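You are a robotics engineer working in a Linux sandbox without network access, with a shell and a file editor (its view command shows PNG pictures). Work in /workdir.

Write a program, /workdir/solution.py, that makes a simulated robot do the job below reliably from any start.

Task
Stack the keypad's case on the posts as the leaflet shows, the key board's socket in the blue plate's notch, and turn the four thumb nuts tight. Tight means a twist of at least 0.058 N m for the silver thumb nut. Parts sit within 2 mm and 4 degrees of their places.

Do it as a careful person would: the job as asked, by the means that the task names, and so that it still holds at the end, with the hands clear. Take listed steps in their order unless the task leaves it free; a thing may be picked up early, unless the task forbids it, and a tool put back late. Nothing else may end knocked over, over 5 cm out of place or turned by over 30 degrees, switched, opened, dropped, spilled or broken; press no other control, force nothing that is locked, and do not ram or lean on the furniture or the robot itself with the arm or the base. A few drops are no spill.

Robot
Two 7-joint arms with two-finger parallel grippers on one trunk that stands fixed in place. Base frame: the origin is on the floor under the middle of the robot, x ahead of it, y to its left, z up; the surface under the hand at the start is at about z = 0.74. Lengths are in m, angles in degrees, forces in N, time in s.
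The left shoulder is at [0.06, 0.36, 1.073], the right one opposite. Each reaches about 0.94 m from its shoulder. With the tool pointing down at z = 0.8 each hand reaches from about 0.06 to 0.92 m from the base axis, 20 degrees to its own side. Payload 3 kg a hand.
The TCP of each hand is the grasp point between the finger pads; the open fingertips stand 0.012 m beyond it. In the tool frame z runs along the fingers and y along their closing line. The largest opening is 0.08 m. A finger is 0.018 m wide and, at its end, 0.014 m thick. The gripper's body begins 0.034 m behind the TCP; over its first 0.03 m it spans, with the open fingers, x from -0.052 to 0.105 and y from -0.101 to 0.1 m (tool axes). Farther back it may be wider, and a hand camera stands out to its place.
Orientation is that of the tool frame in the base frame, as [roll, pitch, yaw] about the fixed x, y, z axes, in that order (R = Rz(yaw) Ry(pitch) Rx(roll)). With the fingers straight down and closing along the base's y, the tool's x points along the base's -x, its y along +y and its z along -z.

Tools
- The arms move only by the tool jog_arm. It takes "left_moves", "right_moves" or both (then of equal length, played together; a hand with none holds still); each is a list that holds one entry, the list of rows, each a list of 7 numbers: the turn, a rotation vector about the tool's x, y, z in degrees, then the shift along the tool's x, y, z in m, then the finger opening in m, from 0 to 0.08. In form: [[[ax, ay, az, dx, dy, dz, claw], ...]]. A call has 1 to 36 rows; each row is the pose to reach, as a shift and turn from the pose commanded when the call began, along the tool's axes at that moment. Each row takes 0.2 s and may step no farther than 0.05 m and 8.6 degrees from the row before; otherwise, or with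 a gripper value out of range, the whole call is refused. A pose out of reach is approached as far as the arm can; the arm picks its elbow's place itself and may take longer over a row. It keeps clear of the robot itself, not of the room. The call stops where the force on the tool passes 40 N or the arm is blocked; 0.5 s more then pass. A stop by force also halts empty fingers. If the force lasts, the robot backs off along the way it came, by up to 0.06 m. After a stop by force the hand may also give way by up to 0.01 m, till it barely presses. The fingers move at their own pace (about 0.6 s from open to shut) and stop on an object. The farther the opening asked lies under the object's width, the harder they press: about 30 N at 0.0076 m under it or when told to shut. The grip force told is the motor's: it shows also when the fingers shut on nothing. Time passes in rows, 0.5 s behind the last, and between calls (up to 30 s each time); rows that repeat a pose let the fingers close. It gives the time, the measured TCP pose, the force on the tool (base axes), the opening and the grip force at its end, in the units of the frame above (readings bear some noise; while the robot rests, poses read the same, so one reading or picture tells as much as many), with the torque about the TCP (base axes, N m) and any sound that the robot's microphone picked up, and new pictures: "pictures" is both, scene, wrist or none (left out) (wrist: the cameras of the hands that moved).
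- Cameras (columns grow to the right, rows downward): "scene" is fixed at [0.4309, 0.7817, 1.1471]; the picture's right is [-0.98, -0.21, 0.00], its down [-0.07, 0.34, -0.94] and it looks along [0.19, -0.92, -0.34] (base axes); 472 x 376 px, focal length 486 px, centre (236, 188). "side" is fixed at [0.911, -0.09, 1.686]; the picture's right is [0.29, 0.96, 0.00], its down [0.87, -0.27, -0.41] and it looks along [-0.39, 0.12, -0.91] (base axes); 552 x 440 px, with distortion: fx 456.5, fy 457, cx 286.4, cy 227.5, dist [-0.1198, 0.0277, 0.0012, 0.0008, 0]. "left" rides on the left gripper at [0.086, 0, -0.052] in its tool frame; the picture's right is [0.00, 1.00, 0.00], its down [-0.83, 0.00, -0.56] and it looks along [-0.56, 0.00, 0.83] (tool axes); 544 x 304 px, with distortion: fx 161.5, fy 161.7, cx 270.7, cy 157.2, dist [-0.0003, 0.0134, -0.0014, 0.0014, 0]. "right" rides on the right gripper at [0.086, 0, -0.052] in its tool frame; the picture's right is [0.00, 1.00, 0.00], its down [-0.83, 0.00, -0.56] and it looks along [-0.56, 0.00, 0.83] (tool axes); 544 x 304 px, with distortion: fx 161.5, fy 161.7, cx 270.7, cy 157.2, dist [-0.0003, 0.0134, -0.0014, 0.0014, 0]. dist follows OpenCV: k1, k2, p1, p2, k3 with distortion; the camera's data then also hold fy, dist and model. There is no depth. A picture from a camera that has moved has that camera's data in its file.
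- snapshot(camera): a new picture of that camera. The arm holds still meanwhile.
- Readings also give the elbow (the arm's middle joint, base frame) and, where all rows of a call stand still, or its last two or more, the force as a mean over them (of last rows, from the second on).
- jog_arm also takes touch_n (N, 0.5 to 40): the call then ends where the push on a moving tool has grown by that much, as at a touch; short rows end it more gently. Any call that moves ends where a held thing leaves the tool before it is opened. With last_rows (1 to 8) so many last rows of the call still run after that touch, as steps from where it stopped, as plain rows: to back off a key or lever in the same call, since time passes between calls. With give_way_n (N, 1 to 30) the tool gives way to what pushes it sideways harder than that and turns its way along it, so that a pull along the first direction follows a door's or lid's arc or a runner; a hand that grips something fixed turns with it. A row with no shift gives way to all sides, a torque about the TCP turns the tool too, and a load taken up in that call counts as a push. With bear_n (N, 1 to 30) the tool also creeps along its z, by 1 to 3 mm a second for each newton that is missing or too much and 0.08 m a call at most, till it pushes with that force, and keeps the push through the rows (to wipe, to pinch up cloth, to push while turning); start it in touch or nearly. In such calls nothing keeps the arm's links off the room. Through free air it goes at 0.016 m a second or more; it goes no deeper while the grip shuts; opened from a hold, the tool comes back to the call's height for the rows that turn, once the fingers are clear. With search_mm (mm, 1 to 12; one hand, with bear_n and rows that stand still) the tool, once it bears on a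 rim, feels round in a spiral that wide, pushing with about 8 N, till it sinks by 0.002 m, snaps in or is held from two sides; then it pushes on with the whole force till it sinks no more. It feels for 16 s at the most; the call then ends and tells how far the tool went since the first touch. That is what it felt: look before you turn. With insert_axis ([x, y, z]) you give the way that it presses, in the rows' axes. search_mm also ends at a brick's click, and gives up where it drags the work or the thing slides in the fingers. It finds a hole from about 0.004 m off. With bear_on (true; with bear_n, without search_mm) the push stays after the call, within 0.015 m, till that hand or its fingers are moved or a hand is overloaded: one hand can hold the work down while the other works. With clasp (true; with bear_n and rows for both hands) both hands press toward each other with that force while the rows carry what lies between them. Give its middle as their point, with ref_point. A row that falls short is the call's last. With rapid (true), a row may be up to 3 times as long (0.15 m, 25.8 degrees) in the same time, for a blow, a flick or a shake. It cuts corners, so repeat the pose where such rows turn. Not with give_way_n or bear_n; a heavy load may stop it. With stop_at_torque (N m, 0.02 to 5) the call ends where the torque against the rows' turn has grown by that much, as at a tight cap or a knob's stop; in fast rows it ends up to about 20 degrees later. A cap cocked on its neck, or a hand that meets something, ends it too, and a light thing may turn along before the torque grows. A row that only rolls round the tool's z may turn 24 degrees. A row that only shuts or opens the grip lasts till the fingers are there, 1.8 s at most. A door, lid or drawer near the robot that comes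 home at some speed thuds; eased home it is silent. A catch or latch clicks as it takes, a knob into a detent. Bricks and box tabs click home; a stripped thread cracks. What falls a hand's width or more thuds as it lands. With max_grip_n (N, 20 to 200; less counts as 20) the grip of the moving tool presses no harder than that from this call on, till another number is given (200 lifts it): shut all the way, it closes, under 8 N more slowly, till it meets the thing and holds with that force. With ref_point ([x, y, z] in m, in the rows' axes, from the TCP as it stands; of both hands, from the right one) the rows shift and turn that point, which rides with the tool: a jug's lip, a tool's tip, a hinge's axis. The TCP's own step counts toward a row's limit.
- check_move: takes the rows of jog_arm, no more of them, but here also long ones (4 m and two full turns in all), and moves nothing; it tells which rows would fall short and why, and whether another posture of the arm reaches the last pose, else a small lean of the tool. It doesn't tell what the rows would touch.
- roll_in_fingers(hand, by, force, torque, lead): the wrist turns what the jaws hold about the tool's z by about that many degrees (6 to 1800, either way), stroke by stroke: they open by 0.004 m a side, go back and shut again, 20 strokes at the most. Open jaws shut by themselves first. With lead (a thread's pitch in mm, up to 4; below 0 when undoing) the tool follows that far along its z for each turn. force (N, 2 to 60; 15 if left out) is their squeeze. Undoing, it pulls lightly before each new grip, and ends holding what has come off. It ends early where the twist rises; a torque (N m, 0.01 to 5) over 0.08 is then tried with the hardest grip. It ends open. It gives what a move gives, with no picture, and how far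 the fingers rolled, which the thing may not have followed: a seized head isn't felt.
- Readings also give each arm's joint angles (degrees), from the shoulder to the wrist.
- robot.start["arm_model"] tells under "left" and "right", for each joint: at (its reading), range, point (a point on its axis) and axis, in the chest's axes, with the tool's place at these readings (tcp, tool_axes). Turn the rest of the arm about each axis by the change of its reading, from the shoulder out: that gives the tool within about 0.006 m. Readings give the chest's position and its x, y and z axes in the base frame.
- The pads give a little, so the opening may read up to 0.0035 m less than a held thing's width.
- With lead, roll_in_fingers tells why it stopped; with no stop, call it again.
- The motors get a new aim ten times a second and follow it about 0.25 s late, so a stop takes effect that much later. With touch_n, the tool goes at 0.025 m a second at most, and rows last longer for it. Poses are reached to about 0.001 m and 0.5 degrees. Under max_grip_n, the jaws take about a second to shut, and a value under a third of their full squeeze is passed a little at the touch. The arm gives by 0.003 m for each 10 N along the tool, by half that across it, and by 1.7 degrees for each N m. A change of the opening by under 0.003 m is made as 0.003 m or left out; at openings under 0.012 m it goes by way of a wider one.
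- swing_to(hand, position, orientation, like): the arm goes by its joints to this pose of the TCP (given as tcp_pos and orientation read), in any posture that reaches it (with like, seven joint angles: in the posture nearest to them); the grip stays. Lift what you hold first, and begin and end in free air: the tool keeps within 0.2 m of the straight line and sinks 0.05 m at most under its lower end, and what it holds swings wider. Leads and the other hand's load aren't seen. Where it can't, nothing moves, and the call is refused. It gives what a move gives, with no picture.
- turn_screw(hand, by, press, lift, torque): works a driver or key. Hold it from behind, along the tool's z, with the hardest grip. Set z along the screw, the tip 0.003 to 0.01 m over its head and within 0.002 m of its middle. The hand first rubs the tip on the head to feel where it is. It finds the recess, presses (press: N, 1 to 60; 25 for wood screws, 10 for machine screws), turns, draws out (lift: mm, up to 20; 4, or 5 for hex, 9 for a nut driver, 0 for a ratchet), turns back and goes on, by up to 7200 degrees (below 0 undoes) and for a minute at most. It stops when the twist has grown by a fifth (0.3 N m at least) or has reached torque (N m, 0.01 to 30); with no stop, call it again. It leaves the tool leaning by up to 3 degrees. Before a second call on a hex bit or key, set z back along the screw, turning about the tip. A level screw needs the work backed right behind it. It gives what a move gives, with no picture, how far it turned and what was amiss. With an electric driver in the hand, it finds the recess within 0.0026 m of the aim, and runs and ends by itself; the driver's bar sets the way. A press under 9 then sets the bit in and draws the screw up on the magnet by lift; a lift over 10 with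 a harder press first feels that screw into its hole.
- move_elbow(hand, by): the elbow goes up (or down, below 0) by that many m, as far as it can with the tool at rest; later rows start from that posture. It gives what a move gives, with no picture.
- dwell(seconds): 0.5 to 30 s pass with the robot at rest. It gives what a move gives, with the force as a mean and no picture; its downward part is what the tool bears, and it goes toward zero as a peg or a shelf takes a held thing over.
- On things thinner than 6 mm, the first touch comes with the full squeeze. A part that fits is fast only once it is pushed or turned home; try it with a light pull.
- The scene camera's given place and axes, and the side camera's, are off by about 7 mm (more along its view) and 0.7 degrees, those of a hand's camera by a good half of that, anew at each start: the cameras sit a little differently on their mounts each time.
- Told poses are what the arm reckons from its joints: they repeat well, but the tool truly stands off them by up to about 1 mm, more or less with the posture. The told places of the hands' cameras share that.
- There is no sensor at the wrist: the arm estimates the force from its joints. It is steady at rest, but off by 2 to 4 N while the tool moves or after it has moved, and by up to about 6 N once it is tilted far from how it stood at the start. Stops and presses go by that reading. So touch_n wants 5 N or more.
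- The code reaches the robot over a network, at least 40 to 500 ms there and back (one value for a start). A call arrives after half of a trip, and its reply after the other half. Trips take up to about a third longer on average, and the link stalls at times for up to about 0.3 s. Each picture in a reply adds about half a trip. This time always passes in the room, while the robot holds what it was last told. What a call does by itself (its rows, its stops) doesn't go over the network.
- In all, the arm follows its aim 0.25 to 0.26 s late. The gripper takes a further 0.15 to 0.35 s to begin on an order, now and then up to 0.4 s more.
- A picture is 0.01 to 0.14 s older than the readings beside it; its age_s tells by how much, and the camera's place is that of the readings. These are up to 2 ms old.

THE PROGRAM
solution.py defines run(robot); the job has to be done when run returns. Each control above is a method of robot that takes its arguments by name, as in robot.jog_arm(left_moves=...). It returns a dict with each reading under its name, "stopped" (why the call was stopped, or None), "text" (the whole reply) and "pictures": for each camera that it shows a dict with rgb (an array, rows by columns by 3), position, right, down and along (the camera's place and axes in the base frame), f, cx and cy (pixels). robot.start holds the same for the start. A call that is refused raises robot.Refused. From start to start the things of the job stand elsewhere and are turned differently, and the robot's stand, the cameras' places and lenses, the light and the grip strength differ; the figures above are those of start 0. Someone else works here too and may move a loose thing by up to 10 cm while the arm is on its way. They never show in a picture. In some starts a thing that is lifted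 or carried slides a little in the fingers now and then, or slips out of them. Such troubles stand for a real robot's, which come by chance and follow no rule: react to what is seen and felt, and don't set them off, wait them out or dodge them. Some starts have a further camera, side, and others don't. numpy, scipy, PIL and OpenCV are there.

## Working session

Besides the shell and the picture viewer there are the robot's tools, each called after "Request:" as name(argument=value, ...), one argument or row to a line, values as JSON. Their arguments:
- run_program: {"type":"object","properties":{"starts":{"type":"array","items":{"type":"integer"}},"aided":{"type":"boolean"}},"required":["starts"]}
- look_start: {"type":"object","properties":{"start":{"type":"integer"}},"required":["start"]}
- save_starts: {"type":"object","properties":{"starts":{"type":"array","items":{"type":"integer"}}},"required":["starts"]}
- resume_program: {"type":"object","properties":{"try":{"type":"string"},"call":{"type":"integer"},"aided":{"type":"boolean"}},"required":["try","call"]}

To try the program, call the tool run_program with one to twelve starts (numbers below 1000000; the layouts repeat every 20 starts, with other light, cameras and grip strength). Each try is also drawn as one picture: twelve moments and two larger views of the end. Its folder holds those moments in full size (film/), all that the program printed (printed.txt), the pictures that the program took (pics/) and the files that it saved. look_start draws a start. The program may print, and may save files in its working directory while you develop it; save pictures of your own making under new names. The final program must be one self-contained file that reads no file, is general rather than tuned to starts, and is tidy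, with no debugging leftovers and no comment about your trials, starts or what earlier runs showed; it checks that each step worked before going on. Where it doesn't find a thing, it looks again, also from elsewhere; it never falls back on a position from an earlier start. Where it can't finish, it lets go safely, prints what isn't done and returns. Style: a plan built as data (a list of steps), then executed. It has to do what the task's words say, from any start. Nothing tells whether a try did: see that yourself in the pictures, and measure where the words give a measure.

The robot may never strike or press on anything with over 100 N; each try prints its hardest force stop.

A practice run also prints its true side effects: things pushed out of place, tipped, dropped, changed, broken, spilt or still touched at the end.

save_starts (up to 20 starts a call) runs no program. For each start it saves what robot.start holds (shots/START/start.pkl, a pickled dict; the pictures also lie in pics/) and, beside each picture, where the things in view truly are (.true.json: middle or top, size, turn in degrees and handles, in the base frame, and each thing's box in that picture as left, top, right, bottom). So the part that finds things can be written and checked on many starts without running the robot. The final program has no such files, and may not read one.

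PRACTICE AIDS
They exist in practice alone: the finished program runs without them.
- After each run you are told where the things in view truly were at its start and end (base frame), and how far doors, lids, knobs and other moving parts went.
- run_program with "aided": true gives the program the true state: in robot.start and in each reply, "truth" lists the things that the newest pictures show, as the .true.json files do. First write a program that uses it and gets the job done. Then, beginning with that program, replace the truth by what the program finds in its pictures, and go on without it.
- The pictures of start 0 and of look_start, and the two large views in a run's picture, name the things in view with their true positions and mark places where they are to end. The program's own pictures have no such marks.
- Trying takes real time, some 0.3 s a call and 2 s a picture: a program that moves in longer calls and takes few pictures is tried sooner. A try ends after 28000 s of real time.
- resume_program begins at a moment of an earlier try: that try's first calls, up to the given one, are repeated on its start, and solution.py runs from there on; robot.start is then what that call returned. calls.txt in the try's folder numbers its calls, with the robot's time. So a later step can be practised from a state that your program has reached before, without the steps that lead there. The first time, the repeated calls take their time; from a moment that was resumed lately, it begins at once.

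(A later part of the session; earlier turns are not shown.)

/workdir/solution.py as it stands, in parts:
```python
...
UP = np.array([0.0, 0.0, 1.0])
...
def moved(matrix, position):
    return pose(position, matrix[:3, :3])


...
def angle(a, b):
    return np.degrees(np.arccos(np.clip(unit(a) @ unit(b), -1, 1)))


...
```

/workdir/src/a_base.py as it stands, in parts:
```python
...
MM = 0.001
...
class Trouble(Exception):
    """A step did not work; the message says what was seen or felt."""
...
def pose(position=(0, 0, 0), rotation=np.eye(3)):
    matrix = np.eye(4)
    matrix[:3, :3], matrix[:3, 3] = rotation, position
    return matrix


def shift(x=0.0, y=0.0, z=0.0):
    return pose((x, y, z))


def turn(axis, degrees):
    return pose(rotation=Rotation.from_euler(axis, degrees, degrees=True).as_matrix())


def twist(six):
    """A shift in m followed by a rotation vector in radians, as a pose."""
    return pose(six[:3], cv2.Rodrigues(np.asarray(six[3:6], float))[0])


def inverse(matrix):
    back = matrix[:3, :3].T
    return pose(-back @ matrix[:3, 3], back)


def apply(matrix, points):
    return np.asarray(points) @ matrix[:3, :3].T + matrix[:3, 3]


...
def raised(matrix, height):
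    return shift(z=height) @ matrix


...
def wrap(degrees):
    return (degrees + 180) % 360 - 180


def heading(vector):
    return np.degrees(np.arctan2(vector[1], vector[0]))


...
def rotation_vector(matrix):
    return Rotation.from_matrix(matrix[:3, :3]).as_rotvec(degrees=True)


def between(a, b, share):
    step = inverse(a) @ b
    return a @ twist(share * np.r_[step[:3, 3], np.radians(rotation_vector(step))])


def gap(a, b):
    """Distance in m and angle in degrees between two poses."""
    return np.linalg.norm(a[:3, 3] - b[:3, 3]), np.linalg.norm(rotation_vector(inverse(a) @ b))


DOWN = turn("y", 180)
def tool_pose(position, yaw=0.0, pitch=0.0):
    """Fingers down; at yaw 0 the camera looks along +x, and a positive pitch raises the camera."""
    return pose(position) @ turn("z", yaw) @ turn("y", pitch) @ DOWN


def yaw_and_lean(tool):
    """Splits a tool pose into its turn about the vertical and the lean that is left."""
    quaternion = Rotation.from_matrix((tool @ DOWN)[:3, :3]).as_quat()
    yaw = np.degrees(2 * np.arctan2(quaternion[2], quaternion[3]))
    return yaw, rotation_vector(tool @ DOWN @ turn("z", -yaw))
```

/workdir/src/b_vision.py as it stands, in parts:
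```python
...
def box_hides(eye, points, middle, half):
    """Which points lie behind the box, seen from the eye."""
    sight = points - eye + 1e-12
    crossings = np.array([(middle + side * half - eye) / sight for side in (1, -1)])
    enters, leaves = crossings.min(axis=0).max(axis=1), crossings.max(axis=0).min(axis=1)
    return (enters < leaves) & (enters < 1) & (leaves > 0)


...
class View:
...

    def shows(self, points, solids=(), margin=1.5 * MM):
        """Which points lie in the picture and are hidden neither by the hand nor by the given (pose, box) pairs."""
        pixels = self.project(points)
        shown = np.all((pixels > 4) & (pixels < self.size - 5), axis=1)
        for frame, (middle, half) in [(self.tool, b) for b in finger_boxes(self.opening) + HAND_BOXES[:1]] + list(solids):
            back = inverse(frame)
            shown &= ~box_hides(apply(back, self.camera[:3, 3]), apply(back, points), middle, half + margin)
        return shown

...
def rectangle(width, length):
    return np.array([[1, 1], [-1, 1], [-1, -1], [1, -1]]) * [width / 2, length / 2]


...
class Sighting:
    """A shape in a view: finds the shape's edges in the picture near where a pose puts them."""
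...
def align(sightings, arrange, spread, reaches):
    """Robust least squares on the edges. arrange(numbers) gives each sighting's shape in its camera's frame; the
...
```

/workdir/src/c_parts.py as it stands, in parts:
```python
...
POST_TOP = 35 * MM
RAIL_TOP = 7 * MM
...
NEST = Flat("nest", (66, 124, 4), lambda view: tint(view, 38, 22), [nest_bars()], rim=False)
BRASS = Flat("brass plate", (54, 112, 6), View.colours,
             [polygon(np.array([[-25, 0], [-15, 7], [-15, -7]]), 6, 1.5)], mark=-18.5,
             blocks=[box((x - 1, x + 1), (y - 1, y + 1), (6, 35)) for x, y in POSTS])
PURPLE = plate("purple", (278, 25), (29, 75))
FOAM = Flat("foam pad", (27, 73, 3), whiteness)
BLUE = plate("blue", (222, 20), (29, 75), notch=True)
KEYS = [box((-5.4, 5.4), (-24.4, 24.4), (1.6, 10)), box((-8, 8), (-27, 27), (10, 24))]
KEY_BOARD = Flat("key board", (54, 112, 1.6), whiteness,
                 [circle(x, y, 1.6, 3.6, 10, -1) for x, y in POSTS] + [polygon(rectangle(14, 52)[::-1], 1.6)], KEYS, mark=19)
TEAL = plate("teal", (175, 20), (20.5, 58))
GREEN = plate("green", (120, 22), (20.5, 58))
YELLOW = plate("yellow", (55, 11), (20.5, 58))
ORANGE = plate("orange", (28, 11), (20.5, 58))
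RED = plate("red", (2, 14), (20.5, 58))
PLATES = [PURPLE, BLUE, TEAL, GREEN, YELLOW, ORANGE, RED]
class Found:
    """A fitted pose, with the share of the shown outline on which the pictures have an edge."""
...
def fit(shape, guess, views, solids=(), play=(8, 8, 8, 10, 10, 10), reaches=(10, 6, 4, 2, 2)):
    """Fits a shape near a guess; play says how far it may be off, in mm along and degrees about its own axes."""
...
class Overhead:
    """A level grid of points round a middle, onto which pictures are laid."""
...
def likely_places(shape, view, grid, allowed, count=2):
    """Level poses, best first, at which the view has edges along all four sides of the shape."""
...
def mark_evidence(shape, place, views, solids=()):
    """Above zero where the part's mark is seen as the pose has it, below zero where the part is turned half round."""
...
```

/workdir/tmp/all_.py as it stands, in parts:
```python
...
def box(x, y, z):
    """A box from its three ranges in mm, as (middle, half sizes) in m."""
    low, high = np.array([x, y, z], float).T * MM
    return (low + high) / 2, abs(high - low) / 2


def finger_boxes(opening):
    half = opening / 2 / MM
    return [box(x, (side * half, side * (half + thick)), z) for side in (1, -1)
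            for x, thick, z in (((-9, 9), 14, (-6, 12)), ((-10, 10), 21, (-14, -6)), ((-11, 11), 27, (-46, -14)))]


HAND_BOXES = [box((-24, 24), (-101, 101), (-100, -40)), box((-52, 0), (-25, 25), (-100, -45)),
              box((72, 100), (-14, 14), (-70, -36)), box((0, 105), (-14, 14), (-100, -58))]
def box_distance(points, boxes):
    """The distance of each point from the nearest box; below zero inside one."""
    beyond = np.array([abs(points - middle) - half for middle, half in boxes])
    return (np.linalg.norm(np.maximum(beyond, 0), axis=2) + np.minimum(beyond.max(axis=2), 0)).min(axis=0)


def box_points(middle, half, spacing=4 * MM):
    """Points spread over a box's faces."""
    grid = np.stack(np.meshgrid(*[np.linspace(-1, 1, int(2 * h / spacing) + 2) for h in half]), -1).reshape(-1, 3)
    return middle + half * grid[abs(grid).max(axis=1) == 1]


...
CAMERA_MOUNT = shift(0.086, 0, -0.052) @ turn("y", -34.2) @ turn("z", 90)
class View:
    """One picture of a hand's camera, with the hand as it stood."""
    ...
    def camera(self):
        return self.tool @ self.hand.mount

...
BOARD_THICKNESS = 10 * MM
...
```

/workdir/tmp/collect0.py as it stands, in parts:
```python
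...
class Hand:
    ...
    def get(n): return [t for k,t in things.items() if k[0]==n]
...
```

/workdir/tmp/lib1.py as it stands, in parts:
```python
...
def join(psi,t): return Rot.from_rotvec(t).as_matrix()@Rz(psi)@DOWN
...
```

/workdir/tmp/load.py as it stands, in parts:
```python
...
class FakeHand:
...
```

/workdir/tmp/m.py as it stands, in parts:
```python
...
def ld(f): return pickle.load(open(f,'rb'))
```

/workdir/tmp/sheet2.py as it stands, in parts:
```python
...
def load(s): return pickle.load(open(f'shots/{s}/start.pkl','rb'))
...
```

```bash
cd /workdir; cat > src/e_hand.py <<'E'


# ---------------------------------------------------------------- one arm

class Hand:
    """An arm with its gripper and camera. aim is the pose last commanded, tool the one last measured."""

    def __init__(self, robot, name):
        self.robot, self.name, self.side = robot, name, 1 if name == "left" else -1
        start = robot.start
        self.shoulder = np.array(start["chest position"]) + np.array(start["arm_model"][name]["point"][1]) @ start["chest axes"]
        self.rest = tool_pose((0.42, 0.48 * self.side, 1.0), -90 * self.side)
        self.read(start)
        self.aim, self.claw, self.mount = self.tool, 0.08, CAMERA_MOUNT
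        self.load = self.held = None

    def read(self, reply):
        rotation = Rotation.from_euler("xyz", reply[self.name + "_orientation"], degrees=True).as_matrix()
        self.tool = pose(reply[self.name + "_tcp_pos"], rotation)
        self.width = reply[self.name + "_width"]
        self.wrist = reply[self.name + "_joint angles"][6]
        self.force = np.array(reply[self.name + "_contact_force"])
        return reply["stopped"]

    def middle_yaw(self, tool):
        """The yaw at which the wrist is in the middle of its range."""
        return heading(tool[:3, 3] - self.shoulder) - 57 * self.side

    def strain(self, tool):
        """Zero for a pose in easy reach, growing toward the limits of arm and wrist, infinite beyond them."""
        axis = tool[:3, 2]
        to_shoulder = self.shoulder - tool[:3, 3] + 0.207 * axis
        stretch = np.hypot(np.linalg.norm(np.cross(to_shoulder, axis)) - 0.088, to_shoulder @ axis)
        winding = abs(wrap(yaw_and_lean(tool)[0] - self.middle_yaw(tool)))
        if not 0.2 < stretch < 0.703 or winding > 138:
            return np.inf
        return max(0, stretch - 0.66) / 0.015 + max(0, winding - 90) / 20 + stretch

    def line(self, start, goal, step):
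        """Poses along a straight line; the hand turns the way that the wrist's range allows."""
        (yaw0, lean0), (yaw1, lean1) = yaw_and_lean(start), yaw_and_lean(goal)
        a, b = start[:3, 3], goal[:3, 3]
        yaw0, yaw1 = (self.middle_yaw(p) + wrap(yaw - self.middle_yaw(p)) for p, yaw in ((start, yaw0), (goal, yaw1)))
        count = int(max(np.linalg.norm(b - a) / step, (abs(yaw1 - yaw0) + np.linalg.norm(lean1 - lean0)) / 7.5)) + 1
        return [twist(np.r_[a + t * (b - a), np.radians(lean0 + t * (lean1 - lean0))]) @ turn("z", yaw0 + t * (yaw1 - yaw0)) @ DOWN
                for t in np.arange(1, count + 1) / count]

    def play(self, poses, **options):
        """Runs the poses and tells why they were stopped, if they were."""
        for first in range(0, len(poses), 22):
            chunk = poses[first:first + 22]
            steps = [inverse(self.aim) @ p for p in chunk]
            rows = [[*map(float, rotation_vector(s)), *map(float, s[:3, 3]), float(self.claw)] for s in steps]
            stopped = self.read(self.robot.jog_arm(**{self.name + "_moves": [rows]}, **options))
            off = gap(chunk[-1], self.tool)[0]
            self.aim = between(chunk[-1], self.tool, 1 if stopped or off > 3 * MM else 0.7 if off > 1.2 * MM else 0.25)
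            if stopped:
                return stopped
        return None

    def follow(self, poses):
        """A move through free air, which has to arrive."""
        stopped = self.play(poses + poses[-1:])
        distance, degrees = gap(poses[-1], self.tool)
        if stopped or distance > 5 * MM or degrees > 3:
            raise Trouble(f"the {self.name} hand did not arrive: {stopped or f'{distance / MM:.0f} mm and {degrees:.0f} degrees off'}")

    def go(self, goal, step=0.03):
        self.follow(self.line(self.aim, goal, step))

    def feel(self, goal, force=9, step=4 * MM):
        """Moves slowly, ending at a touch; tells how far from the goal the hand has ended."""
        self.play(self.line(self.aim, goal, step), touch_n=force)
        return gap(goal, self.tool)[0]

    def grip(self, opening):
        """Sets the fingers and waits for them; tells the opening reached."""
        self.claw = float(np.clip(opening, 0, 0.08))
        self.play([self.aim] * 4)
        return self.width

    def look(self):
        return View(self.robot.snapshot(camera=self.name)["pictures"][self.name], self)
E
cat > src/f_bench.py <<'E'


# ---------------------------------------------------------------- what stands on the table

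def fixtures():
    """The rails, pegs and nest bars of the kit's board, as boxes in its frame."""
    rests = [(x, y) for x in (-84, 0, 84) for y in (-231, 231)] + [(84, -89), (84, 89)]
    return ([box((x - 14, x + 14), (y + end - 3.5, y + end + 3.5), (0, 7)) for x, y in rests for end in (-44, 44)]
            + [box((-93.5, -74.5), (y - 3.5, y + 3.5), (0, 7)) for y in (81, 127)]
            + [box((-86, -82), (y - 2, y + 2), (0, 8)) for y in (16, -32, -80, -128)]
            + [box((side * 27.5, side * 33), (-49, 49), (0, 4)) for side in (1, -1)]
            + [box((-20, 20), (side * 56.5, side * 62), (0, 4)) for side in (1, -1)])


class Bench:
    """The kit as last seen. frame lies in the middle of the nest on the board's top, with x pointing back."""

    BOARD = box((-115, 115), (-290, 290), (-10, 0))
    WRIST = box((-60, 60), (-60, 60), (-330, -100))

    def __init__(self, frame):
        self.frame, self.places, self.nuts = frame, {}, []

    def on_board(self, points, margin=0.0):
        return np.all(abs(apply(inverse(self.frame), points)[..., :2]) < self.BOARD[1][:2] + margin, axis=-1)

    def floor(self, points):
        return self.frame[2, 3] - BOARD_THICKNESS * ~self.on_board(points)

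    def in_range(self, points):
        """Where a loose thing of the kit can lie."""
        local = apply(inverse(self.frame), points)
        return (local[..., 0] > -0.28) & (local[..., 0] < 0.19) & (abs(local[..., 1]) < 0.40)

    def solids(self, without=None):
        """All (pose, box) pairs but those of one part or nut."""
        return ([(self.frame, b) for b in fixtures()]
                + [(place, b) for part, place in self.places.items() if part is not without for b in part.boxes]
                + [(nut, b) for nut in self.nuts if nut is not without for b in Nut.boxes])

    def obstacles(self, without=None):
        return np.concatenate([apply(frame, box_points(*b)) for frame, b in self.solids(without)])

    def clearance(self, frame, boxes, obstacles):
        """The least distance of boxes, which stand in a frame, from the table, the board and the obstacle points."""
        corners = apply(frame, np.concatenate([box_points(*b, spacing=0.03) for b in boxes]))
        least = np.min(corners[:, 2] - self.frame[2, 3] + BOARD_THICKNESS * ~self.on_board(corners, 8 * MM))
        near = np.all((obstacles > corners.min(axis=0) - 0.02) & (obstacles < corners.max(axis=0) + 0.02), axis=1)
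        return min(least, np.min(box_distance(apply(inverse(frame), obstacles[near]), boxes), initial=0.02))

    def leaflet_gap(self, tool):
        """The hand's distance from the leaflet, taken to stand close behind the board."""
        face = self.frame @ shift(0.14, 0, -BOARD_THICKNESS) @ turn("y", 27)
        corners = np.concatenate([box_points(*b, spacing=1) for b in HAND_BOXES + [self.WRIST]])
        return -apply(inverse(face) @ tool, corners)[:, 0].max()

    def room(self, hand, tool, obstacles):
        """The clearance of a hand with what it carries."""
        room = min(self.clearance(tool, finger_boxes(hand.claw) + HAND_BOXES, obstacles), self.leaflet_gap(tool) + 8 * MM)
        return min(room, self.clearance(tool @ hand.held, hand.load.boxes, obstacles)) if hand.load else room

    def route(self, hand, goal, without=None):
        """Up, across and down, at the least height that is clear."""
        obstacles, step = self.obstacles(without), 0.028 if hand.load else 0.04
        lowest = max(hand.aim[2, 3], goal[2, 3])
        wanted = min(12 * MM, self.room(hand, hand.aim, obstacles), self.room(hand, goal, obstacles))
        direct = hand.line(hand.aim, goal, 0.01)
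        if all(self.room(hand, p, obstacles) > max(wanted - 1 * MM, 3 * MM) for p in direct):
            return hand.line(hand.aim, goal, step)
        for height in np.arange(lowest, lowest + 0.2, 0.012):
            rise, fall = (raised(p, height - p[2, 3]) for p in (hand.aim, goal))
            if all(self.room(hand, p, obstacles) > 11 * MM for p in [rise] + hand.line(rise, fall, 0.012)):
                break
        return hand.line(hand.aim, rise, step) + [rise] + hand.line(rise, fall, step) + [fall] + hand.line(fall, goal, step)

    def viewpoint(self, hand, target, yaw, pitch, distance):
        """A clear pose in reach, as near as can be to the one asked, with the fingers pointing at the target; or None."""
        obstacles = self.obstacles()
        changes = sorted(product((0, 20, -20, 45, -45, 90, -90), range(-50, 31, 10), (0, 0.02, 0.05, 0.08)),
                         key=lambda c: abs(c[0]) / 20 + abs(c[1]) / 10 + c[2] / 0.015)
        for turned, pitched, farther in changes:
            tool = tool_pose(target, yaw + turned, pitch + pitched) @ shift(z=-distance - farther)
            if hand.strain(tool) < 4.5 and self.room(hand, tool, obstacles) > 9 * MM:
                return tool
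        return None
E
cat > src/d_nuts.py <<'E'


class Nut:
    boxes = [box((-8, 8), (-8, 8), (0, 13))]
E
sed -i '1i from itertools import product\n' src/a_base.py; head -8 src/a_base.py
```

```text
from itertools import product

import cv2
import numpy as np
from scipy.optimize import least_squares, linear_sum_assignment, minimize
from scipy.spatial.transform import Rotation

MM = 0.001
```

```bash
cd /workdir; python3 - <<'E'
s=open('src/b_vision.py').read()
s=s.replace('''    def shows(self, points, solids=(), margin=1.5 * MM):''','''    def shows(self, points, solids=()):''')
s=s.replace('''        for frame, (middle, half) in [(self.tool, b) for b in finger_boxes(self.opening) + HAND_BOXES[:1]] + list(solids):
            back = inverse(frame)
            shown &= ~box_hides(apply(back, self.camera[:3, 3]), apply(back, points), middle, half + margin)
''','''        hand = [(self.tool, (middle, half + 1.5 * MM)) for middle, half in finger_boxes(self.opening) + HAND_BOXES[:1]]
        eye = self.camera[:3, 3]
        for frame, solid in hand + list(solids):
            back = inverse(frame)
            shown &= ~box_hides(apply(back, eye), apply(back, points), *solid)
''')
open('src/b_vision.py','w').write(s)
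s=open('src/c_parts.py').read()
s=s.replace("KEYS = [box((-5.4, 5.4), (-24.4, 24.4), (1.6, 10)), box((-8, 8), (-27, 27), (10, 24))]","KEYS = [box((-6.8, 6.8), (-25.8, 25.8), (1.6, 12)), box((-9, 9), (-28, 28), (12, 24))]")
s=s.replace("box((x - 1, x + 1), (y - 1, y + 1), (6, 35))","box((x - 2, x + 2), (y - 2, y + 2), (6, 35))")
s+='''

def fit_any(shape, guesses, views, solids=()):
    """The best fit from several guesses, which are tried until one is plainly right."""
    best = Found(None, 0.0, 0)
    for guess in guesses:
        found = fit(shape, guess, views, solids)
        if 0.35 < found.support < 0.8:
            found = fit(shape, found.place, views, solids, reaches=(6, 4, 2, 2))
        best = max(best, found, key=lambda f: f.merit)
        if best.good and best.support > 0.8:
            break
    return best


def search_views(shape, views, grid, allowed, solids=()):
    """Looks for a part anywhere in the views, lying level, raised or leaning."""
    likely = [(score, place, view) for view in views for score, place in likely_places(shape, view, grid, allowed)]
    likely = [entry for entry in sorted(likely, key=lambda entry: -entry[0])[:4] if entry[0] > 0.2 ** 4]
    guesses = [place for _, place, _ in likely]
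    for _, place, view in likely[:3]:
        sight = view.camera[:3, 3] - place[:3, 3]
        for height, lean in ((0, 12), (12, 0), (12, 25), (26, 0)):
            middle = moved(place, place[:3, 3] + sight / sight[2] * height * MM)
            guesses += [middle @ turn(axis, side * lean) for axis in "yx" for side in (1, -1)] if lean else [middle]
    return fit_any(shape, guesses, views, solids)


def calibrate(hand, views, places):
    """Finds the camera's true place on the hand from views all round plates that lie level at a known height."""
    pairs = [(Sighting(part, view), index) for index, part in enumerate(places) for view in views]

    def arrange(numbers):
        from_tool = inverse(CAMERA_MOUNT @ twist(numbers[:6]))
        lying = [place @ twist([x, y, 0, 0, 0, yaw]) for place, (x, y, yaw) in zip(places.values(), numbers[6:-1].reshape(-1, 3))]
        return [from_tool @ inverse(sighting.view.tool) @ lying[index] for sighting, index in pairs]

    spread = [4 * MM] * 3 + [0.01] * 3 + [6 * MM, 6 * MM, 0.05] * len(places)
    numbers, support, shown = align([sighting for sighting, _ in pairs], arrange, spread, (14, 10, 6, 4, 3, 2, 2))
    if support < 0.72 or shown < 500:
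        raise Trouble(f"the {hand.name} camera's pictures of the plates do not agree")
    hand.mount = CAMERA_MOUNT @ twist(numbers[:6])
'''
open('src/c_parts.py','w').write(s)
s=open('src/e_hand.py').read()
s=s.replace("stretch < 0.703","stretch < 0.709")
open('src/e_hand.py','w').write(s)
E
cat > src/g_grips.py <<'E'


# ---------------------------------------------------------------- choosing grips

class Grip:
    """A way to hold a thing: pinch is the tool's pose in the thing's frame, width what lies between the fingers."""

    def __init__(self, cost, pinch, width, squeeze=8 * MM):
        self.cost, self.pinch, self.width = cost, pinch, width
        self.wide, self.tight, self.loose = width + 11 * MM, width - squeeze, width + 6 * MM
        self.hand = self.goal = None

    def reach_below(self, place):
        """How far the fingertips reach below the origin of the thing, when it stands in the given pose."""
        corners = np.concatenate([box_points(*b, spacing=1) for b in finger_boxes(self.loose)])
        return place[2, 3] - apply(place @ self.pinch, corners)[:, 2].min()


def flat_grips(part):
    """Plates and the pad are held across their width, the key board by its keys."""
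    if part is KEY_BOARD:
        ways = [(yaw, 56, (0,), [(-7, 0), (-9, 1)]) for yaw in (0, 180)] + [(yaw, 18, (0, -6, 6), [(-7, 0), (-9, 1)]) for yaw in (90, -90)]
    elif part is FOAM:
        ways = [(yaw, 27, (0, -8, 8, -16, 16), [(0.5, 0), (-0.6, 1)]) for yaw in (90, -90)]
    else:
        slides = [s for s in (0, 9, 18, 27, 36) if (s > 15 or part is not BLUE) and (s < 10 or part is not BRASS)]
        ways = [(yaw, 54, slides + [-s for s in slides if s], [(3, 0), (1.5, 0.7), (-0.5, 3)] if part is not BRASS else [(-0.7, 0), (-4.3, 1)])
                for yaw in (90, -90)]
    for yaw, width, slides, depths in ways:
        for slide, pitch, roll, (depth, cost) in product(slides, (0, -8, 8, -16, 16, -25, 25), (0, -3, 3), depths):
            height = 12 * np.cos(np.radians(pitch)) - depth - width / 2 * np.sin(np.radians(abs(roll)))
            pinch = tool_pose((0, slide * MM, height * MM), yaw, pitch) @ turn("x", roll)
            yield Grip(cost + abs(slide) / 12 + abs(pitch) / 7 + abs(roll) / 2, pinch, width * MM, (4 if part is FOAM else 8) * MM)


def choose_grip(bench, hands, grips, place, goals, without, luck=0.0):
    """The grip that is easiest and clearest both where the thing lies and at one of its goals; None if there is none.
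    Luck adds chance to the costs, so that another attempt takes another grip."""
    obstacles, chance = bench.obstacles(without), np.random.default_rng()
    options = []
    for grip in grips:
        for hand in hands:
            strain = hand.strain(place @ grip.pinch)
            if strain < np.inf:
                options += [(grip.cost + strain + hand.strain(goal @ grip.pinch) + luck * chance.random(), grip, hand, goal) for goal in goals]

    def tightness(tool, openings, heights):
        room = min(bench.clearance(tool @ shift(z=-height), finger_boxes(opening) + HAND_BOXES, obstacles)
                   for opening in openings for height in heights)
        overlap = max(0.0, -bench.leaflet_gap(tool))
        return np.inf if room < 0.2 * MM or overlap > 25 * MM else (1.5 * max(0.0, 2.5 * MM - room) + 0.45 * overlap) / MM

    best, least = None, np.inf
    for cost, grip, hand, goal in sorted(options, key=lambda option: option[0])[:1500]:
        if cost >= least:
            break
        cost += tightness(place @ grip.pinch, (grip.wide, grip.width + 2 * MM), (0, 8 * MM))
        if cost < least:
            cost += tightness(raised(goal, max(grip.reach_below(goal), 0) + 2.5 * MM) @ grip.pinch, (grip.loose,), (0,))
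        if cost < least:
            best, least = (grip, hand, goal), cost
    if best:
        best[0].hand, best[0].goal = best[1:]
    return best and best[0]
E
cat > src/h_job.py <<'E'


# ---------------------------------------------------------------- the job

TABLE = 0.74
LAYERS = {BRASS: 0.0, PURPLE: 6.0, FOAM: 6.0, BLUE: 9.1, KEY_BOARD: 12.2, TEAL: 13.9, GREEN: 17.0, YELLOW: 20.1, ORANGE: 23.2, RED: 26.3}


def level(place):
    return pose(place[:3, 3]) @ turn("z", heading(place[:3, 0]))


def facing(place, reference):
    """The pose or the same turned half round, whichever agrees with the reference."""
    return place if place[:3, 0] @ reference[:3, 0] > 0 else place @ turn("z", 180)


class Job:
    """Finding things, moving the hands and the steps that both the plates and the nuts need."""

    def __init__(self, robot):
        self.robot = robot
        self.hands = [Hand(robot, "left"), Hand(robot, "right")]
        self.bench = None
        self.stack = {}         # for each hand, the pose of the brass plate as that hand measures it
        self.top = BRASS        # the uppermost plate on the posts
        self.hint = None        # where a thing was last seen or lost
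        self.attempt = 0

    # ------------------------------------------------------------ moving and looking

    def park(self, hand):
        if gap(hand.aim, hand.rest)[0] > 0.01:
            hand.follow(self.bench.route(hand, hand.rest))

    def travel(self, hand, goal, claw=None, without=None):
        for other in self.hands:
            if other is not hand:
                self.park(other)
        hand.claw = hand.claw if claw is None else claw
        hand.follow(self.bench.route(hand, goal, without))

    def look_at(self, hand, target, yaw, pitch, distance):
        hand.claw = 0.08
        tool = self.bench.viewpoint(hand, target, yaw, pitch, distance)
        if tool is None:
            raise Trouble(f"the {hand.name} hand cannot get a view of {np.round(target, 3)}")
        self.travel(hand, tool)
        return hand.look()

    def nearest_hand(self, point):
        return min(self.hands, key=lambda hand: np.linalg.norm(point - hand.shoulder))

    def touch(self, hand, point, force=7):
        """Feels with shut fingers for a surface expected at a point; tells its height."""
        tool = self.bench.viewpoint(hand, point, -90 * hand.side, 0, 0.045)
        if tool is None:
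            raise Trouble(f"the {hand.name} hand cannot reach {np.round(point, 3)}")
        tips = np.concatenate([box_points(*b, spacing=1) for b in finger_boxes(0)])
        lowest = apply(moved(tool, (0, 0, 0)), tips)[:, 2].min() - 0.5 * MM
        contact = moved(tool, point - lowest * UP)
        if gap(hand.aim, contact)[0] > 0.012:
            self.travel(hand, raised(contact, 0.035), 0.0)
        hand.feel(raised(contact, -0.012), force, 3 * MM)
        height = hand.tool[2, 3] + lowest
        hand.go(moved(contact, [*point[:2], hand.tool[2, 3] + 7 * MM]))
        return height

    def hiders(self, part):
        return [(place, b) for other, place in self.bench.places.items() if other is not part for b in other.boxes]

    def grid(self, height, step=3 * MM):
        return Overhead(apply(self.bench.frame, (-0.04, 0, height)), (0.27, 0.44), step)

    def survey_targets(self):
        return [apply(self.bench.frame, (x, side * y, 0)) for side in (1, -1)
                for x, y in ((-0.1, 0.08), (-0.1, 0.23), (0.07, 0.23), (0.07, 0.08))]

    def recognise(self, part, views, guesses=()):
        """The part's pose in the views, or None; it is sought near the guesses first and then everywhere."""
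        hiders = self.hiders(part)
        found = fit_any(part, guesses, views, hiders)
        if not found.good:
            found = search_views(part, views, self.grid(0.009), self.bench.in_range, hiders)
        place = found.place
        if not found.good or place[2, 2] < 0.5 or not -0.014 < place[2, 3] - self.bench.frame[2, 3] < 0.05:
            return None
        return facing(place, guesses[0] if guesses else self.bench.frame)

    def locate(self, part):
        """Where a part lies. If that is not known, looks where it was lost and then all over the kit."""
        targets = sorted(self.survey_targets(), key=lambda target: 0 if self.hint is None else np.linalg.norm(target - self.hint))
        for target in ([] if self.hint is None else [self.hint]) + targets:
            if part in self.bench.places:
                break
            target = np.r_[target[:2], self.bench.frame[2, 3]]
            hand = self.nearest_hand(target)
            views = [self.look_at(hand, target, (yaw + 25 * self.attempt % 50) * hand.side, 10, 0.13) for yaw in (-15, -105)]
            place = self.recognise(part, views)
            if place is not None:
                self.bench.places[part] = place
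        if part not in self.bench.places:
            raise Trouble(f"the {part.name} is not to be seen")
        return self.bench.places[part]

    # ------------------------------------------------------------ getting ready

    def find_kit(self):
        views = []
        for hand in self.hands:
            hand.go(tool_pose((0.5 + 0.04 * self.attempt, (0.19 + 0.03 * (self.attempt % 2)) * hand.side, 1.02)), 0.04)
            views.append(hand.look())
        grid = Overhead(np.array([0.62, 0, TABLE + 0.02]), (0.32, 0.48), 3 * MM)

        def best(shape, allowed):
            fits = [(score, fit(shape, place, [view], play=(8, 8, 1, 1, 1, 8), reaches=(4, 3, 2)))
                    for view in views for score, place in likely_places(shape, view, grid, allowed)]
            fits = [(score ** 0.25 * found.merit, found.place) for score, found in fits if found.good]
            return max(fits, key=lambda entry: entry[0])[1] if fits else None

        places = {part: place for part in PLATES if (place := best(part, lambda points: 1)) is not None}
        if len(places) < 5:
            raise Trouble("the plates are not to be seen")

        def among_plates(points):
            distances = np.array([np.linalg.norm(points - place[:3, 3], axis=-1) for place in places.values()])
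            return (distances.min(axis=0) > 0.06) & (np.sum(distances < 0.29, axis=0) >= len(places) - 1)

        nest = best(NEST, among_plates)
        if nest is None:
            raise Trouble("the nest is not to be seen")
        self.bench = Bench(moved(level(facing(nest, np.eye(4))), [*nest[:2, 3], TABLE + BOARD_THICKNESS]))
        self.bench.places = {**places, BRASS: self.bench.frame}

    def prepare(self, side):
        """Feels the kit's height, and calibrates the hand's camera on the plates nearest to it."""
        hand, bench = self.hands[side], self.bench
        middle = apply(bench.places[BRASS], (0, 0.015 * hand.side, BRASS.thickness))
        height = np.median([self.touch(hand, middle) for _ in range(3)]) - BRASS.thickness
        if abs(height - bench.frame[2, 3]) > 0.01:
            raise Trouble("the brass plate is not felt where it was seen")
        bench.frame = raised(bench.frame, (height - bench.frame[2, 3]) / (1 + side))
        near = sorted(set(PLATES) & set(bench.places), key=lambda part: np.linalg.norm(bench.places[part][:3, 3] - hand.shoulder))[:2]
        target = np.mean([bench.places[part][:3, 3] for part in near], axis=0)
        views = [self.look_at(hand, target, yaw * hand.side, pitch, distance)
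                 for yaw, pitch, distance in ((55, 0, 0.07), (-15, 0, 0.07), (-90, 20, 0.1), (-90, 0, 0.05), (-175, 0, 0.07))]
        calibrate(hand, views, {part: moved(level(bench.places[part]), [*bench.places[part][:2, 3], height + RAIL_TOP]) for part in near})
        views = [self.look_at(hand, bench.frame[:3, 3], yaw * hand.side, 0, 0.08) for yaw in (-20, -90)]
        nest = fit(NEST, bench.frame, views, play=(8, 8, 0.5, 0.3, 0.3, 3))
        if not nest.good:
            raise Trouble("the nest is not to be seen from close by")
        bench.frame = moved(level(nest.place), [*nest.place[:2, 3], bench.frame[2, 3]])
        self.stack[hand] = moved(bench.frame, [*nest.place[:2, 3], height])
        brass = fit(BRASS, self.stack[hand], views, play=(1, 1, 0.5, 0.3, 0.3, 1), reaches=(2, 2))
        bench.places[BRASS] = self.stack[hand]

    def survey(self):
        views = [self.look_at(self.nearest_hand(apply(self.bench.frame, (0, 5 * (target - self.bench.frame[:3, 3])[1], 0))), target, 0, 20, 0.13)
                 for target in self.survey_targets()]
        for part in PLATES + [KEY_BOARD, FOAM]:
            guesses = [self.bench.places.pop(part)] if part in self.bench.places else []
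            place = self.recognise(part, views, guesses)
            if place is not None:
                self.bench.places[part] = place

    # ------------------------------------------------------------ picking up and letting go

    def pick(self, thing, grip, place):
        """From right above the thing: lowers the open fingers round it, shuts them and lifts it."""
        hand, tool = grip.hand, place @ grip.pinch
        hand.go(raised(tool, 14 * MM))
        if hand.feel(tool) > 1.8 * MM:
            raise Trouble(f"the fingers met something on their way down round the {thing.name}")
        width = hand.grip(grip.tight)
        if not max(grip.tight + 0.5 * MM, grip.width - 4.5 * MM) < width < grip.width + 2 * MM:
            raise Trouble(f"the fingers closed to {width / MM:.1f} mm at the {thing.name}")
        hand.load, hand.held, hand.taken_from = thing, inverse(hand.tool) @ place, place
        hand.held[1, 3] = inverse(grip.pinch)[1, 3]

    def release(self, hand, opening, rise=0.03):
        hand.grip(opening)
        hand.load = None
        hand.go(raised(hand.aim, rise), 0.015)

    def recover(self):
        """Puts down what is still held, and lifts the hands clear."""
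        for hand in self.hands:
            if gap(hand.aim, hand.rest)[0] > 0.01:
                held = hand.load and hand.grip(hand.claw) > hand.claw + 0.7 * MM
                if hand.load:
                    self.hint = (hand.tool @ hand.held)[:3, 3]
                if held:
                    try:
                        hand.go(raised(hand.aim, 0.02), 0.01)
                        self.travel(hand, raised(hand.taken_from, 0.025) @ inverse(hand.held))
                    except Trouble as trouble:
                        print("While putting it back:", trouble)
                    hand.feel(raised(hand.aim, -0.03 - 0.05 * (hand.aim[2, 3] > hand.taken_from[2, 3] + 0.06)))
                    self.hint = (hand.tool @ hand.held)[:3, 3]
                hand.load = None
                hand.grip(hand.width + 6 * MM if hand.width > hand.claw + 0.7 * MM else hand.claw)
                hand.play(hand.line(hand.aim, raised(hand.aim, max(0.0, TABLE + 0.09 - hand.aim[2, 3])), 0.015))

    # ------------------------------------------------------------ stacking

    def seats(self, part, hand=None):
        seat = self.stack.get(hand, self.bench.places[BRASS]) @ shift(z=LAYERS[part] * MM)
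        return [seat] if part.mark else [seat, seat @ turn("z", 180)]

    def plan_grip(self, part, place, hands):
        grip = choose_grip(self.bench, hands, flat_grips(part), place, self.seats(part, hands[0]), part, 1.5 * max(0, self.attempt - 1))
        if grip is None:
            raise Trouble(f"there is no clear grip on the {part.name}")
        return grip

    def right_way_round(self, hand, part, place, views):
        """Reads the part's mark, looking from more sides until it is plain."""
        yaws = sorted(heading(place[:3, 0]) + np.array([90, -90, 0, 180]), key=lambda yaw: abs(wrap(yaw - hand.middle_yaw(place))))
        evidence = mark_evidence(part, place, views, self.hiders(part))
        for yaw in yaws:
            if abs(evidence) >= 1.9:
                break
            evidence += mark_evidence(part, place, [self.look_at(hand, place[:3, 3], yaw, 20, 0.08)], self.hiders(part))
        if abs(evidence) < 0.9:
            raise Trouble(f"cannot tell which way round the {part.name} lies")
        return place if evidence > 0 else place @ turn("z", 180)

    def fetch(self, part):
        """Looks closely at a part, picks it up and tells the grip."""
        place = self.locate(part)
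        self.hint = place[:3, 3]
        hand = self.plan_grip(part, place, self.hands).hand
        yaw = min(heading(place[:3, 0]) + np.array([90, -90]), key=lambda yaw: abs(wrap(yaw - hand.middle_yaw(place))))
        views = [self.look_at(hand, place[:3, 3], yaw + turned, pitch, 0.07) for turned, pitch in ((60 * hand.side, 0), (0, 10))]
        place = self.recognise(part, views, [self.bench.places.pop(part)])
        if place is None:
            raise Trouble(f"the {part.name} is no longer where it was")
        if part.mark:
            place = self.right_way_round(hand, part, place, views)
        self.bench.places[part] = place
        grip = self.plan_grip(part, place, [hand])
        self.travel(hand, raised(place @ grip.pinch, 0.03), grip.wide)
        found = fit(part, place, [hand.look()], self.hiders(part), play=(2, 2, 0.5, 0.5, 0.5, 2), reaches=(5, 3, 2))
        del self.bench.places[part]
        if not found.good or gap(found.place, place)[0] > 2.5 * MM:
            raise Trouble(f"the {part.name} has moved")
        self.pick(part, grip, found.place)
        on_posts = np.linalg.norm((place - self.bench.places[BRASS])[:2, 3]) < 0.11
        hand.go(pose(place[:3, 2] * (0.03 if on_posts else 0.01)) @ hand.aim, 0.008)
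        return grip

    def see_load(self, hand, play):
        """Measures how the part sits in the fingers."""
        view, part = hand.look(), hand.load
        guesses = [view.tool @ hand.held]
        found = fit(part, guesses[0], [view], play=play, reaches=(6, 4, 2, 2))
        if not found.good or found.support < 0.75:
            guesses += [view.tool @ shift(x) @ turn("y", pivot) @ hand.held for x in (0, 8 * MM, -8 * MM) for pivot in (0, 12, -12)]
            found = max(found, fit_any(part, guesses, [view]), key=lambda f: f.merit)
        if not found.good:
            raise Trouble(f"the {part.name} is not seen in the fingers")
        hand.held = inverse(view.tool) @ found.place

    def lower_onto_posts(self, grip):
        hand, part = grip.hand, grip.hand.load
        seat = facing(self.seats(part, hand)[0], grip.goal)
        over = raised(seat, POST_TOP - LAYERS[part] * MM)
        self.travel(hand, raised(over, 0.02) @ inverse(hand.held))
        for x, y in ((0, 0), (0, 0), (0, 1.5), (0, -1.5), (1.5, 0), (-1.5, 0)):
            self.see_load(hand, (3, 3, 2, 3, 3, 3))
            hand.go(raised(over, 6 * MM) @ inverse(hand.held), 0.01)
            self.see_load(hand, (2, 2, 1, 2, 2, 2))
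            aside = shift(x * MM, y * MM)
            hand.go(raised(over, 5 * MM) @ aside @ inverse(hand.held))
            grip.pinch = inverse(hand.held)
            goal = raised(seat, max(grip.reach_below(seat), 0) + (3.8 if part is FOAM else 0.8) * MM) @ aside @ grip.pinch
            short = hand.feel(goal)
            if hand.width < grip.tight + 0.5 * MM:
                raise Trouble(f"the {part.name} has left the fingers")
            if short < 2 * MM or (hand.tool @ hand.held)[2, 3] < over[2, 3] - 6 * MM:
                return self.release(hand, grip.loose, 0.02)
            hand.go(raised(over, 8 * MM) @ grip.pinch, 0.01)
        raise Trouble(f"the {part.name} does not go onto the posts")

    def check_seat(self, hand, part):
        """Looks whether a part lies in its place; if it hangs on the posts, presses it down."""
        seat = self.seats(part, hand)[0]
        for _ in range(3):
            views = [self.look_at(hand, seat[:3, 3], yaw * hand.side, 0, 0.06) for yaw in (-90, -20)]
            place = self.recognise(part, views, [raised(seat, height * MM) for height in (0, 9, 18, 27)])
            if place is None:
                self.hint = seat[:3, 3]
                raise Trouble(f"the {part.name} is not seen on the posts")
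            self.bench.places[part] = place
            corners = apply(inverse(seat) @ place, np.c_[rectangle(*part.size[:2]), np.zeros(4)])
            if np.linalg.norm(corners.mean(axis=0)[:2]) > 3.5 * MM or abs(heading((inverse(seat) @ place)[:3, 0])) > 4:
                raise Trouble(f"the {part.name} lies beside its place")
            if corners[:, 2].max() < 1.6 * MM:
                if part is not FOAM:
                    self.top = part
                    self.stack[hand] = moved(level(place), [*place[:2, 3], self.stack[hand][2, 3]])
                return
            for end in sorted((1, -1), key=lambda end: -corners[corners[:, 1] * end > 0, 2].max()):
                self.touch(hand, apply(place, (0, end * (part.size[1] / 2 - 16 * MM), part.thickness)), 12)
        raise Trouble(f"the {part.name} does not lie flat")

    def stack_part(self, part):
        grip = self.fetch(part)
        self.lower_onto_posts(grip)
        self.check_seat(grip.hand, part)

    def clear_hands(self):
        for hand in self.hands:
            self.park(hand)
E
cat > src/z_plan.py <<'E'


PLAN = ([("find the kit", Job.find_kit),
         ("get the left hand ready", Job.prepare, 0),
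         ("get the right hand ready", Job.prepare, 1),
         ("survey the parts", Job.survey)]
        + [(f"stack the {part.name}", Job.stack_part, part) for part in LAYERS if part is not BRASS]
        + [("take the hands clear", Job.clear_hands)])
ATTEMPTS = 7


def run(robot):
    job = Job(robot)
    for number, (title, action, *arguments) in enumerate(PLAN):
        for job.attempt in range(ATTEMPTS):
            try:
                action(job, *arguments)
                break
            except (Trouble, robot.Refused) as trouble:
                print(f"Trouble, trying to {title}: {trouble}")
                job.recover()
        else:
            print("Not done:", "; ".join(step[0] for step in PLAN[number:-1]))
            return
    print("Done: the case is stacked and its four nuts are tight.")
E
cat > tmp/debug.py <<'E'


# ---- development only
import pickle as _pk, time as _time, sys as _sys
np.set_printoptions(suppress=True, precision=2, linewidth=200)
_S = dict(n=0, truth={}, clock=0, nuts=[])
def _note(reply):
    _S['clock'] = reply.get('clock', _S['clock'])
    if reply.get('truth'):
        for t in reply['truth']: _S['truth'][t['name']] = t
        _S['nuts'] = [t for t in reply['truth'] if 'nut' in t['name']]
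def log(*a): print(f"[{_S['clock']:.0f}s cpu{_time.process_time():.0f} v{_S['n']}]", *a)
def _look(self):
    o = self.robot.snapshot(camera=self.name); _note(o)
    _S['n'] += 1
    p = dict(o['pictures'][self.name]); p['rgb'] = cv2.imencode('.png', p['rgb'])[1]
    _pk.dump(dict(pic=p, tool=self.tool, truth=o.get('truth'), w=self.width, hand=self.name, mount=self.mount, held=self.held if self.load else None,
                  load=self.load and self.load.name, who=[_sys._getframe(i).f_code.co_name for i in (1, 2)]), open(f"v{_S['n']:03d}.pkl", 'wb'))
    return View(o['pictures'][self.name], self)
Hand.look = _look
_read = Hand.read
def _read2(self, reply):
    _note(reply)
    if reply['stopped'] and 'touch' not in reply['stopped']: log('  stopped:', reply['stopped'][:110])
    return _read(self, reply)
Hand.read = _read2
_TN = {'purple plate':'purple case plate','blue plate':'blue case plate','teal plate':'teal case plate','green plate':'green case plate','yellow plate':'yellow case plate',
       'orange plate':'orange case plate','red plate':'red case plate','foam pad':'grey foam pad','key board':'white key board','brass plate':'brass bottom plate'}
def _pp(T): return 'None' if T is None else f"{T[:3,3]*1000} yaw {heading(T[:3,0]):.1f} tilt {angle(T[:3,2],UP):.1f}"
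def _tt(part):
    t = _S['truth'].get(_TN.get(part.name))
    return f"true {np.array(t['centre'])*1000} {t['yaw']+90} {t.get('tilt')}" if t else ''
def _wrap(owner, name, show):
    old = getattr(owner, name) if not isinstance(owner, dict) else owner[name]
    def new(*a, **k):
        r = old(*a, **k); s = show(r, *a)
        if s: log(name, s)
        return r
    if isinstance(owner, dict): owner[name] = new
    else: setattr(owner, name, new)
_wrap(Job, 'recognise', lambda r, s, part, *a: f"{part.name} {_pp(r)} {_tt(part)}")
_wrap(Job, 'touch', lambda r, s, h, p, *a: f"{h.name} {r*1000:.1f} expected {p[2]*1000:.1f}")
_wrap(Job, 'see_load', lambda r, s, h, *a: f"held {h.held[:3,3]*1000} {rotation_vector(h.held)} -> {_pp(h.tool@h.held)} {_tt(h.load)}")
_wrap(Job, 'pick', lambda r, s, t, g, p: f"{t.name} {g.hand.name} width {g.hand.width*1000:.1f} at {_pp(p)} pinch {g.pinch[:3,3]*1000} yaw/lean {yaw_and_lean(g.hand.tool)}")
_wrap(Hand, 'feel', lambda r, s, *a: f"short {r*1000:.1f} z {s.tool[2,3]*1000:.1f} F {s.force}" if r > 0.0012 and s.claw > 0 else '')
_wrap(globals(), 'calibrate', lambda r, h, *a: f"{h.name} {(inverse(CAMERA_MOUNT)@h.mount)[:3,3]*1000} {rotation_vector(inverse(CAMERA_MOUNT)@h.mount)}")
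_wrap(globals(), 'mark_evidence', lambda r, *a: f"{r:.1f}")
_wrap(globals(), 'fit', lambda r, sh, *a: f"{sh.name} {_pp(r.place)} sup {r.support:.2f} n {r.shown}" if _sys._getframe(2).f_code.co_name in ('prepare', 'fetch', 'see_load') else '')
_run = run
def run(robot):
    import builtins
    out = open('log.txt', 'w'); real = builtins.print
    def both(*a, **k):
        real(*a, file=out, flush=True)
        if not str(a[0]).startswith('['): real(*[str(x)[:150] for x in a])
    globals()['print'] = both
    _run(robot)
E
cat > tmp/build.sh <<'E'
#!/bin/bash
cd /workdir
cat src/*.py > solution.py
if [ "$1" != final ]; then cat tmp/debug.py "$@" >> solution.py; fi
python3 -c "import ast;ast.parse(open('solution.py').read())" && wc -l solution.py
E
chmod +x tmp/build.sh; tmp/build.sh; cat >> tmp/load.py <<'E'
def runview(f,hands=None):
    d=ld(f); h=FakeHand(d['hand']) if hands is None else hands[d['hand']]
    if hands is None: h.mount=d['mount']
    h.tool=d['tool']; h.width=d['w']; p=dict(d['pic']); p['rgb']=cv2.imdecode(p['rgb'],1)
    v=View(p,h); v.truth=d.get('truth'); v.file=f; v.d=d
    return v
def show(run,ns,cols=3,sc=1.2,out='/workdir/tmp/a.png'):
    ims=[]
    for n in ns:
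        v=runview(f'{run}/v{n:03d}.pkl'); im=cv2.resize(np.ascontiguousarray(v.rgb[::-1,::-1,::-1]),None,fx=sc,fy=sc,interpolation=cv2.INTER_CUBIC)
        cv2.putText(im,f"{n} {v.hand.name} {v.d['who']}",(4,16),0,.5,(0,255,0)); ims.append(im)
    grid(ims,cols,out)
E
python3 -c "import pyflakes" 2>&1; cd tmp; python3 -c "from load import *; print('ok')"
```

```text
1095 solution.py
Traceback (most recent call last):
  File "<string>", line 1, in <module>
    import pyflakes
ModuleNotFoundError: No module named 'pyflakes'
ok
```

Request:
run_program(
  starts=[39],
  aided=true,
)

```text
start 39: the program ran to its end; ended at 347 s after 190 calls; force stops 0; side effects: none; picture: runs/013_start39/film.png
truly, at the start (base frame, m): purple case plate middle [0.618, 0.231, 0.758], turned -90.0 degrees; blue case plate middle [0.702, -0.231, 0.758], turned -90.0 degrees; white key board middle [0.702, 0.089, 0.768], turned -90.0 degrees; teal case plate middle [0.534, -0.231, 0.758], turned -90.0 degrees; green case plate middle [0.702, 0.231, 0.758], turned -90.0 degrees; yellow case plate middle [0.702, -0.089, 0.758], turned -90.0 degrees; orange case plate middle [0.534, 0.231, 0.758], turned -90.0 degrees; red case plate middle [0.618, -0.231, 0.758], turned -90.0 degrees; grey foam pad middle [0.534, 0.104, 0.758], turned -90.0 degrees; silver thumb nut middle [0.588, 0.108, 0.756], turned -105.0 degrees; silver thumb nut middle [0.547, 0.026, 0.756], turned -56.0 degrees; silver thumb nut middle [0.504, -0.029, 0.756], turned 86.0 degrees; silver thumb nut middle [0.564, -0.096, 0.756], turned -132.0 degrees; brass bottom plate middle [0.618, 0.0, 0.767], turned -90.0 degrees; black kit board middle [0.618, 0.0, 0.749], turned -90.0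 degrees; green plug middle [0.584, 0.585, 0.745], turned -90.0 degrees
truly, at the end (base frame, m): purple case plate middle [0.618, 0.231, 0.758], turned -90.0 degrees; blue case plate middle [0.702, -0.231, 0.758], turned -90.0 degrees; white key board middle [0.702, 0.089, 0.768], turned -90.0 degrees; teal case plate middle [0.534, -0.231, 0.758], turned -90.0 degrees; green case plate middle [0.702, 0.231, 0.758], turned -90.0 degrees; yellow case plate middle [0.67, -0.089, 0.775], turned -99.0 degrees; orange case plate middle [0.534, 0.231, 0.758], turned -90.0 degrees; red case plate middle [0.618, -0.231, 0.758], turned -90.0 degrees; grey foam pad middle [0.534, 0.104, 0.758], turned -90.0 degrees; silver thumb nut middle [0.588, 0.108, 0.756], turned -105.0 degrees; silver thumb nut middle [0.547, 0.026, 0.756], turned -56.0 degrees; silver thumb nut middle [0.504, -0.029, 0.756], turned 86.0 degrees; silver thumb nut middle [0.564, -0.096, 0.756], turned -132.0 degrees; brass bottom plate middle [0.636, -0.006, 0.771], turned -75.0 degrees; black kit board middle [0.618, 0.0, 0.749], turned -90.0 degrees; leaflet middle [0.878, -0.063, 0.873], turned -92.0 degrees
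Trouble, trying to get the right hand ready: the nest is not to be seen from close by
Trouble, trying to get the right hand ready: the nest is not to be seen from close by
Trouble, trying to get the right hand ready: the nest is not to be seen from close by
Trouble, trying to get the right hand ready: the nest is not to be seen from close by
Trouble, trying to get the right hand ready: the nest is not to be seen from close by
Trouble, trying to get the right hand ready: the nest is not to be seen from close by
Trouble, trying to get the right hand ready: the nest is not to be seen from close by
Not done: get the right hand ready; survey the parts; stack the purple plate; stack the foam pad; stack the blue plate; stack the key board; stack the teal plat
```

```bash
cd /workdir; head -24 runs/013_start39/log.txt; cd tmp; python3 -c "
from load import *
show('../runs/013_start39',[3,7,8,9,10,14,15,16,22])"
```

```text
[22s cpu10 v2]   stopped: stopped in row 14 (left hand): the force on the tool changed by as much as was asked; the commanded pose now l
[24s cpu10 v2] touch left 756.5 expected 756.0
[25s cpu10 v2]   stopped: stopped in row 5 (left hand): the force on the tool changed by as much as was asked; the commanded pose now li
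[26s cpu10 v2] touch left 756.5 expected 756.0
[28s cpu10 v2]   stopped: stopped in row 5 (left hand): the force on the tool changed by as much as was asked; the commanded pose now li
[29s cpu10 v2] touch left 756.2 expected 756.0
[46s cpu10 v7] calibrate left [2.03 6.01 5.03] [-0.42 -0.51  0.16]
[55s cpu10 v9] fit nest [616.71  -0.74 750.4 ] yaw -0.4 tilt 0.1 sup 0.62 n 216
[55s cpu10 v9] fit brass plate [616.53  -0.56 749.32] yaw -0.5 tilt 0.2 sup 0.48 n 263
[67s cpu10 v9]   stopped: stopped in row 13 (right hand): the force on the tool changed by as much as was asked; the commanded pose now 
[68s cpu10 v9] touch right 759.3 expected 756.5
[69s cpu10 v9]   stopped: stopped in row 5 (right hand): the force on the tool changed by as much as was asked; the commanded pose now l
[70s cpu10 v9] touch right 759.4 expected 756.5
[72s cpu10 v9]   stopped: stopped in row 4 (right hand): the force on the tool changed by as much as was asked; the commanded pose now l
[73s cpu10 v9] touch right 759.2 expected 756.5
[90s cpu11 v14] calibrate right [-0.88  3.61 -6.45] [ 0.14  0.65 -0.07]
[99s cpu11 v16] fit nest [618.39  -0.02 752.21] yaw 0.9 tilt 0.1 sup 0.51 n 216
Trouble, trying to get the right hand ready: the nest is not to be seen from close by
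[107s cpu11 v16]   stopped: stopped in row 13 (right hand): the force on the tool changed by as much as was asked; the commanded pose now 
[108s cpu11 v16] touch right 759.3 expected 756.5
[110s cpu11 v16]   stopped: stopped in row 5 (right hand): the force on the tool changed by as much as was asked; the commanded pose now l
[111s cpu11 v16] touch right 759.1 expected 756.5
[112s cpu11 v16]   stopped: stopped in row 5 (right hand): the force on the tool changed by as much as was asked; the commanded pose now l
[114s cpu11 v16] touch right 759.3 expected 756.5
```

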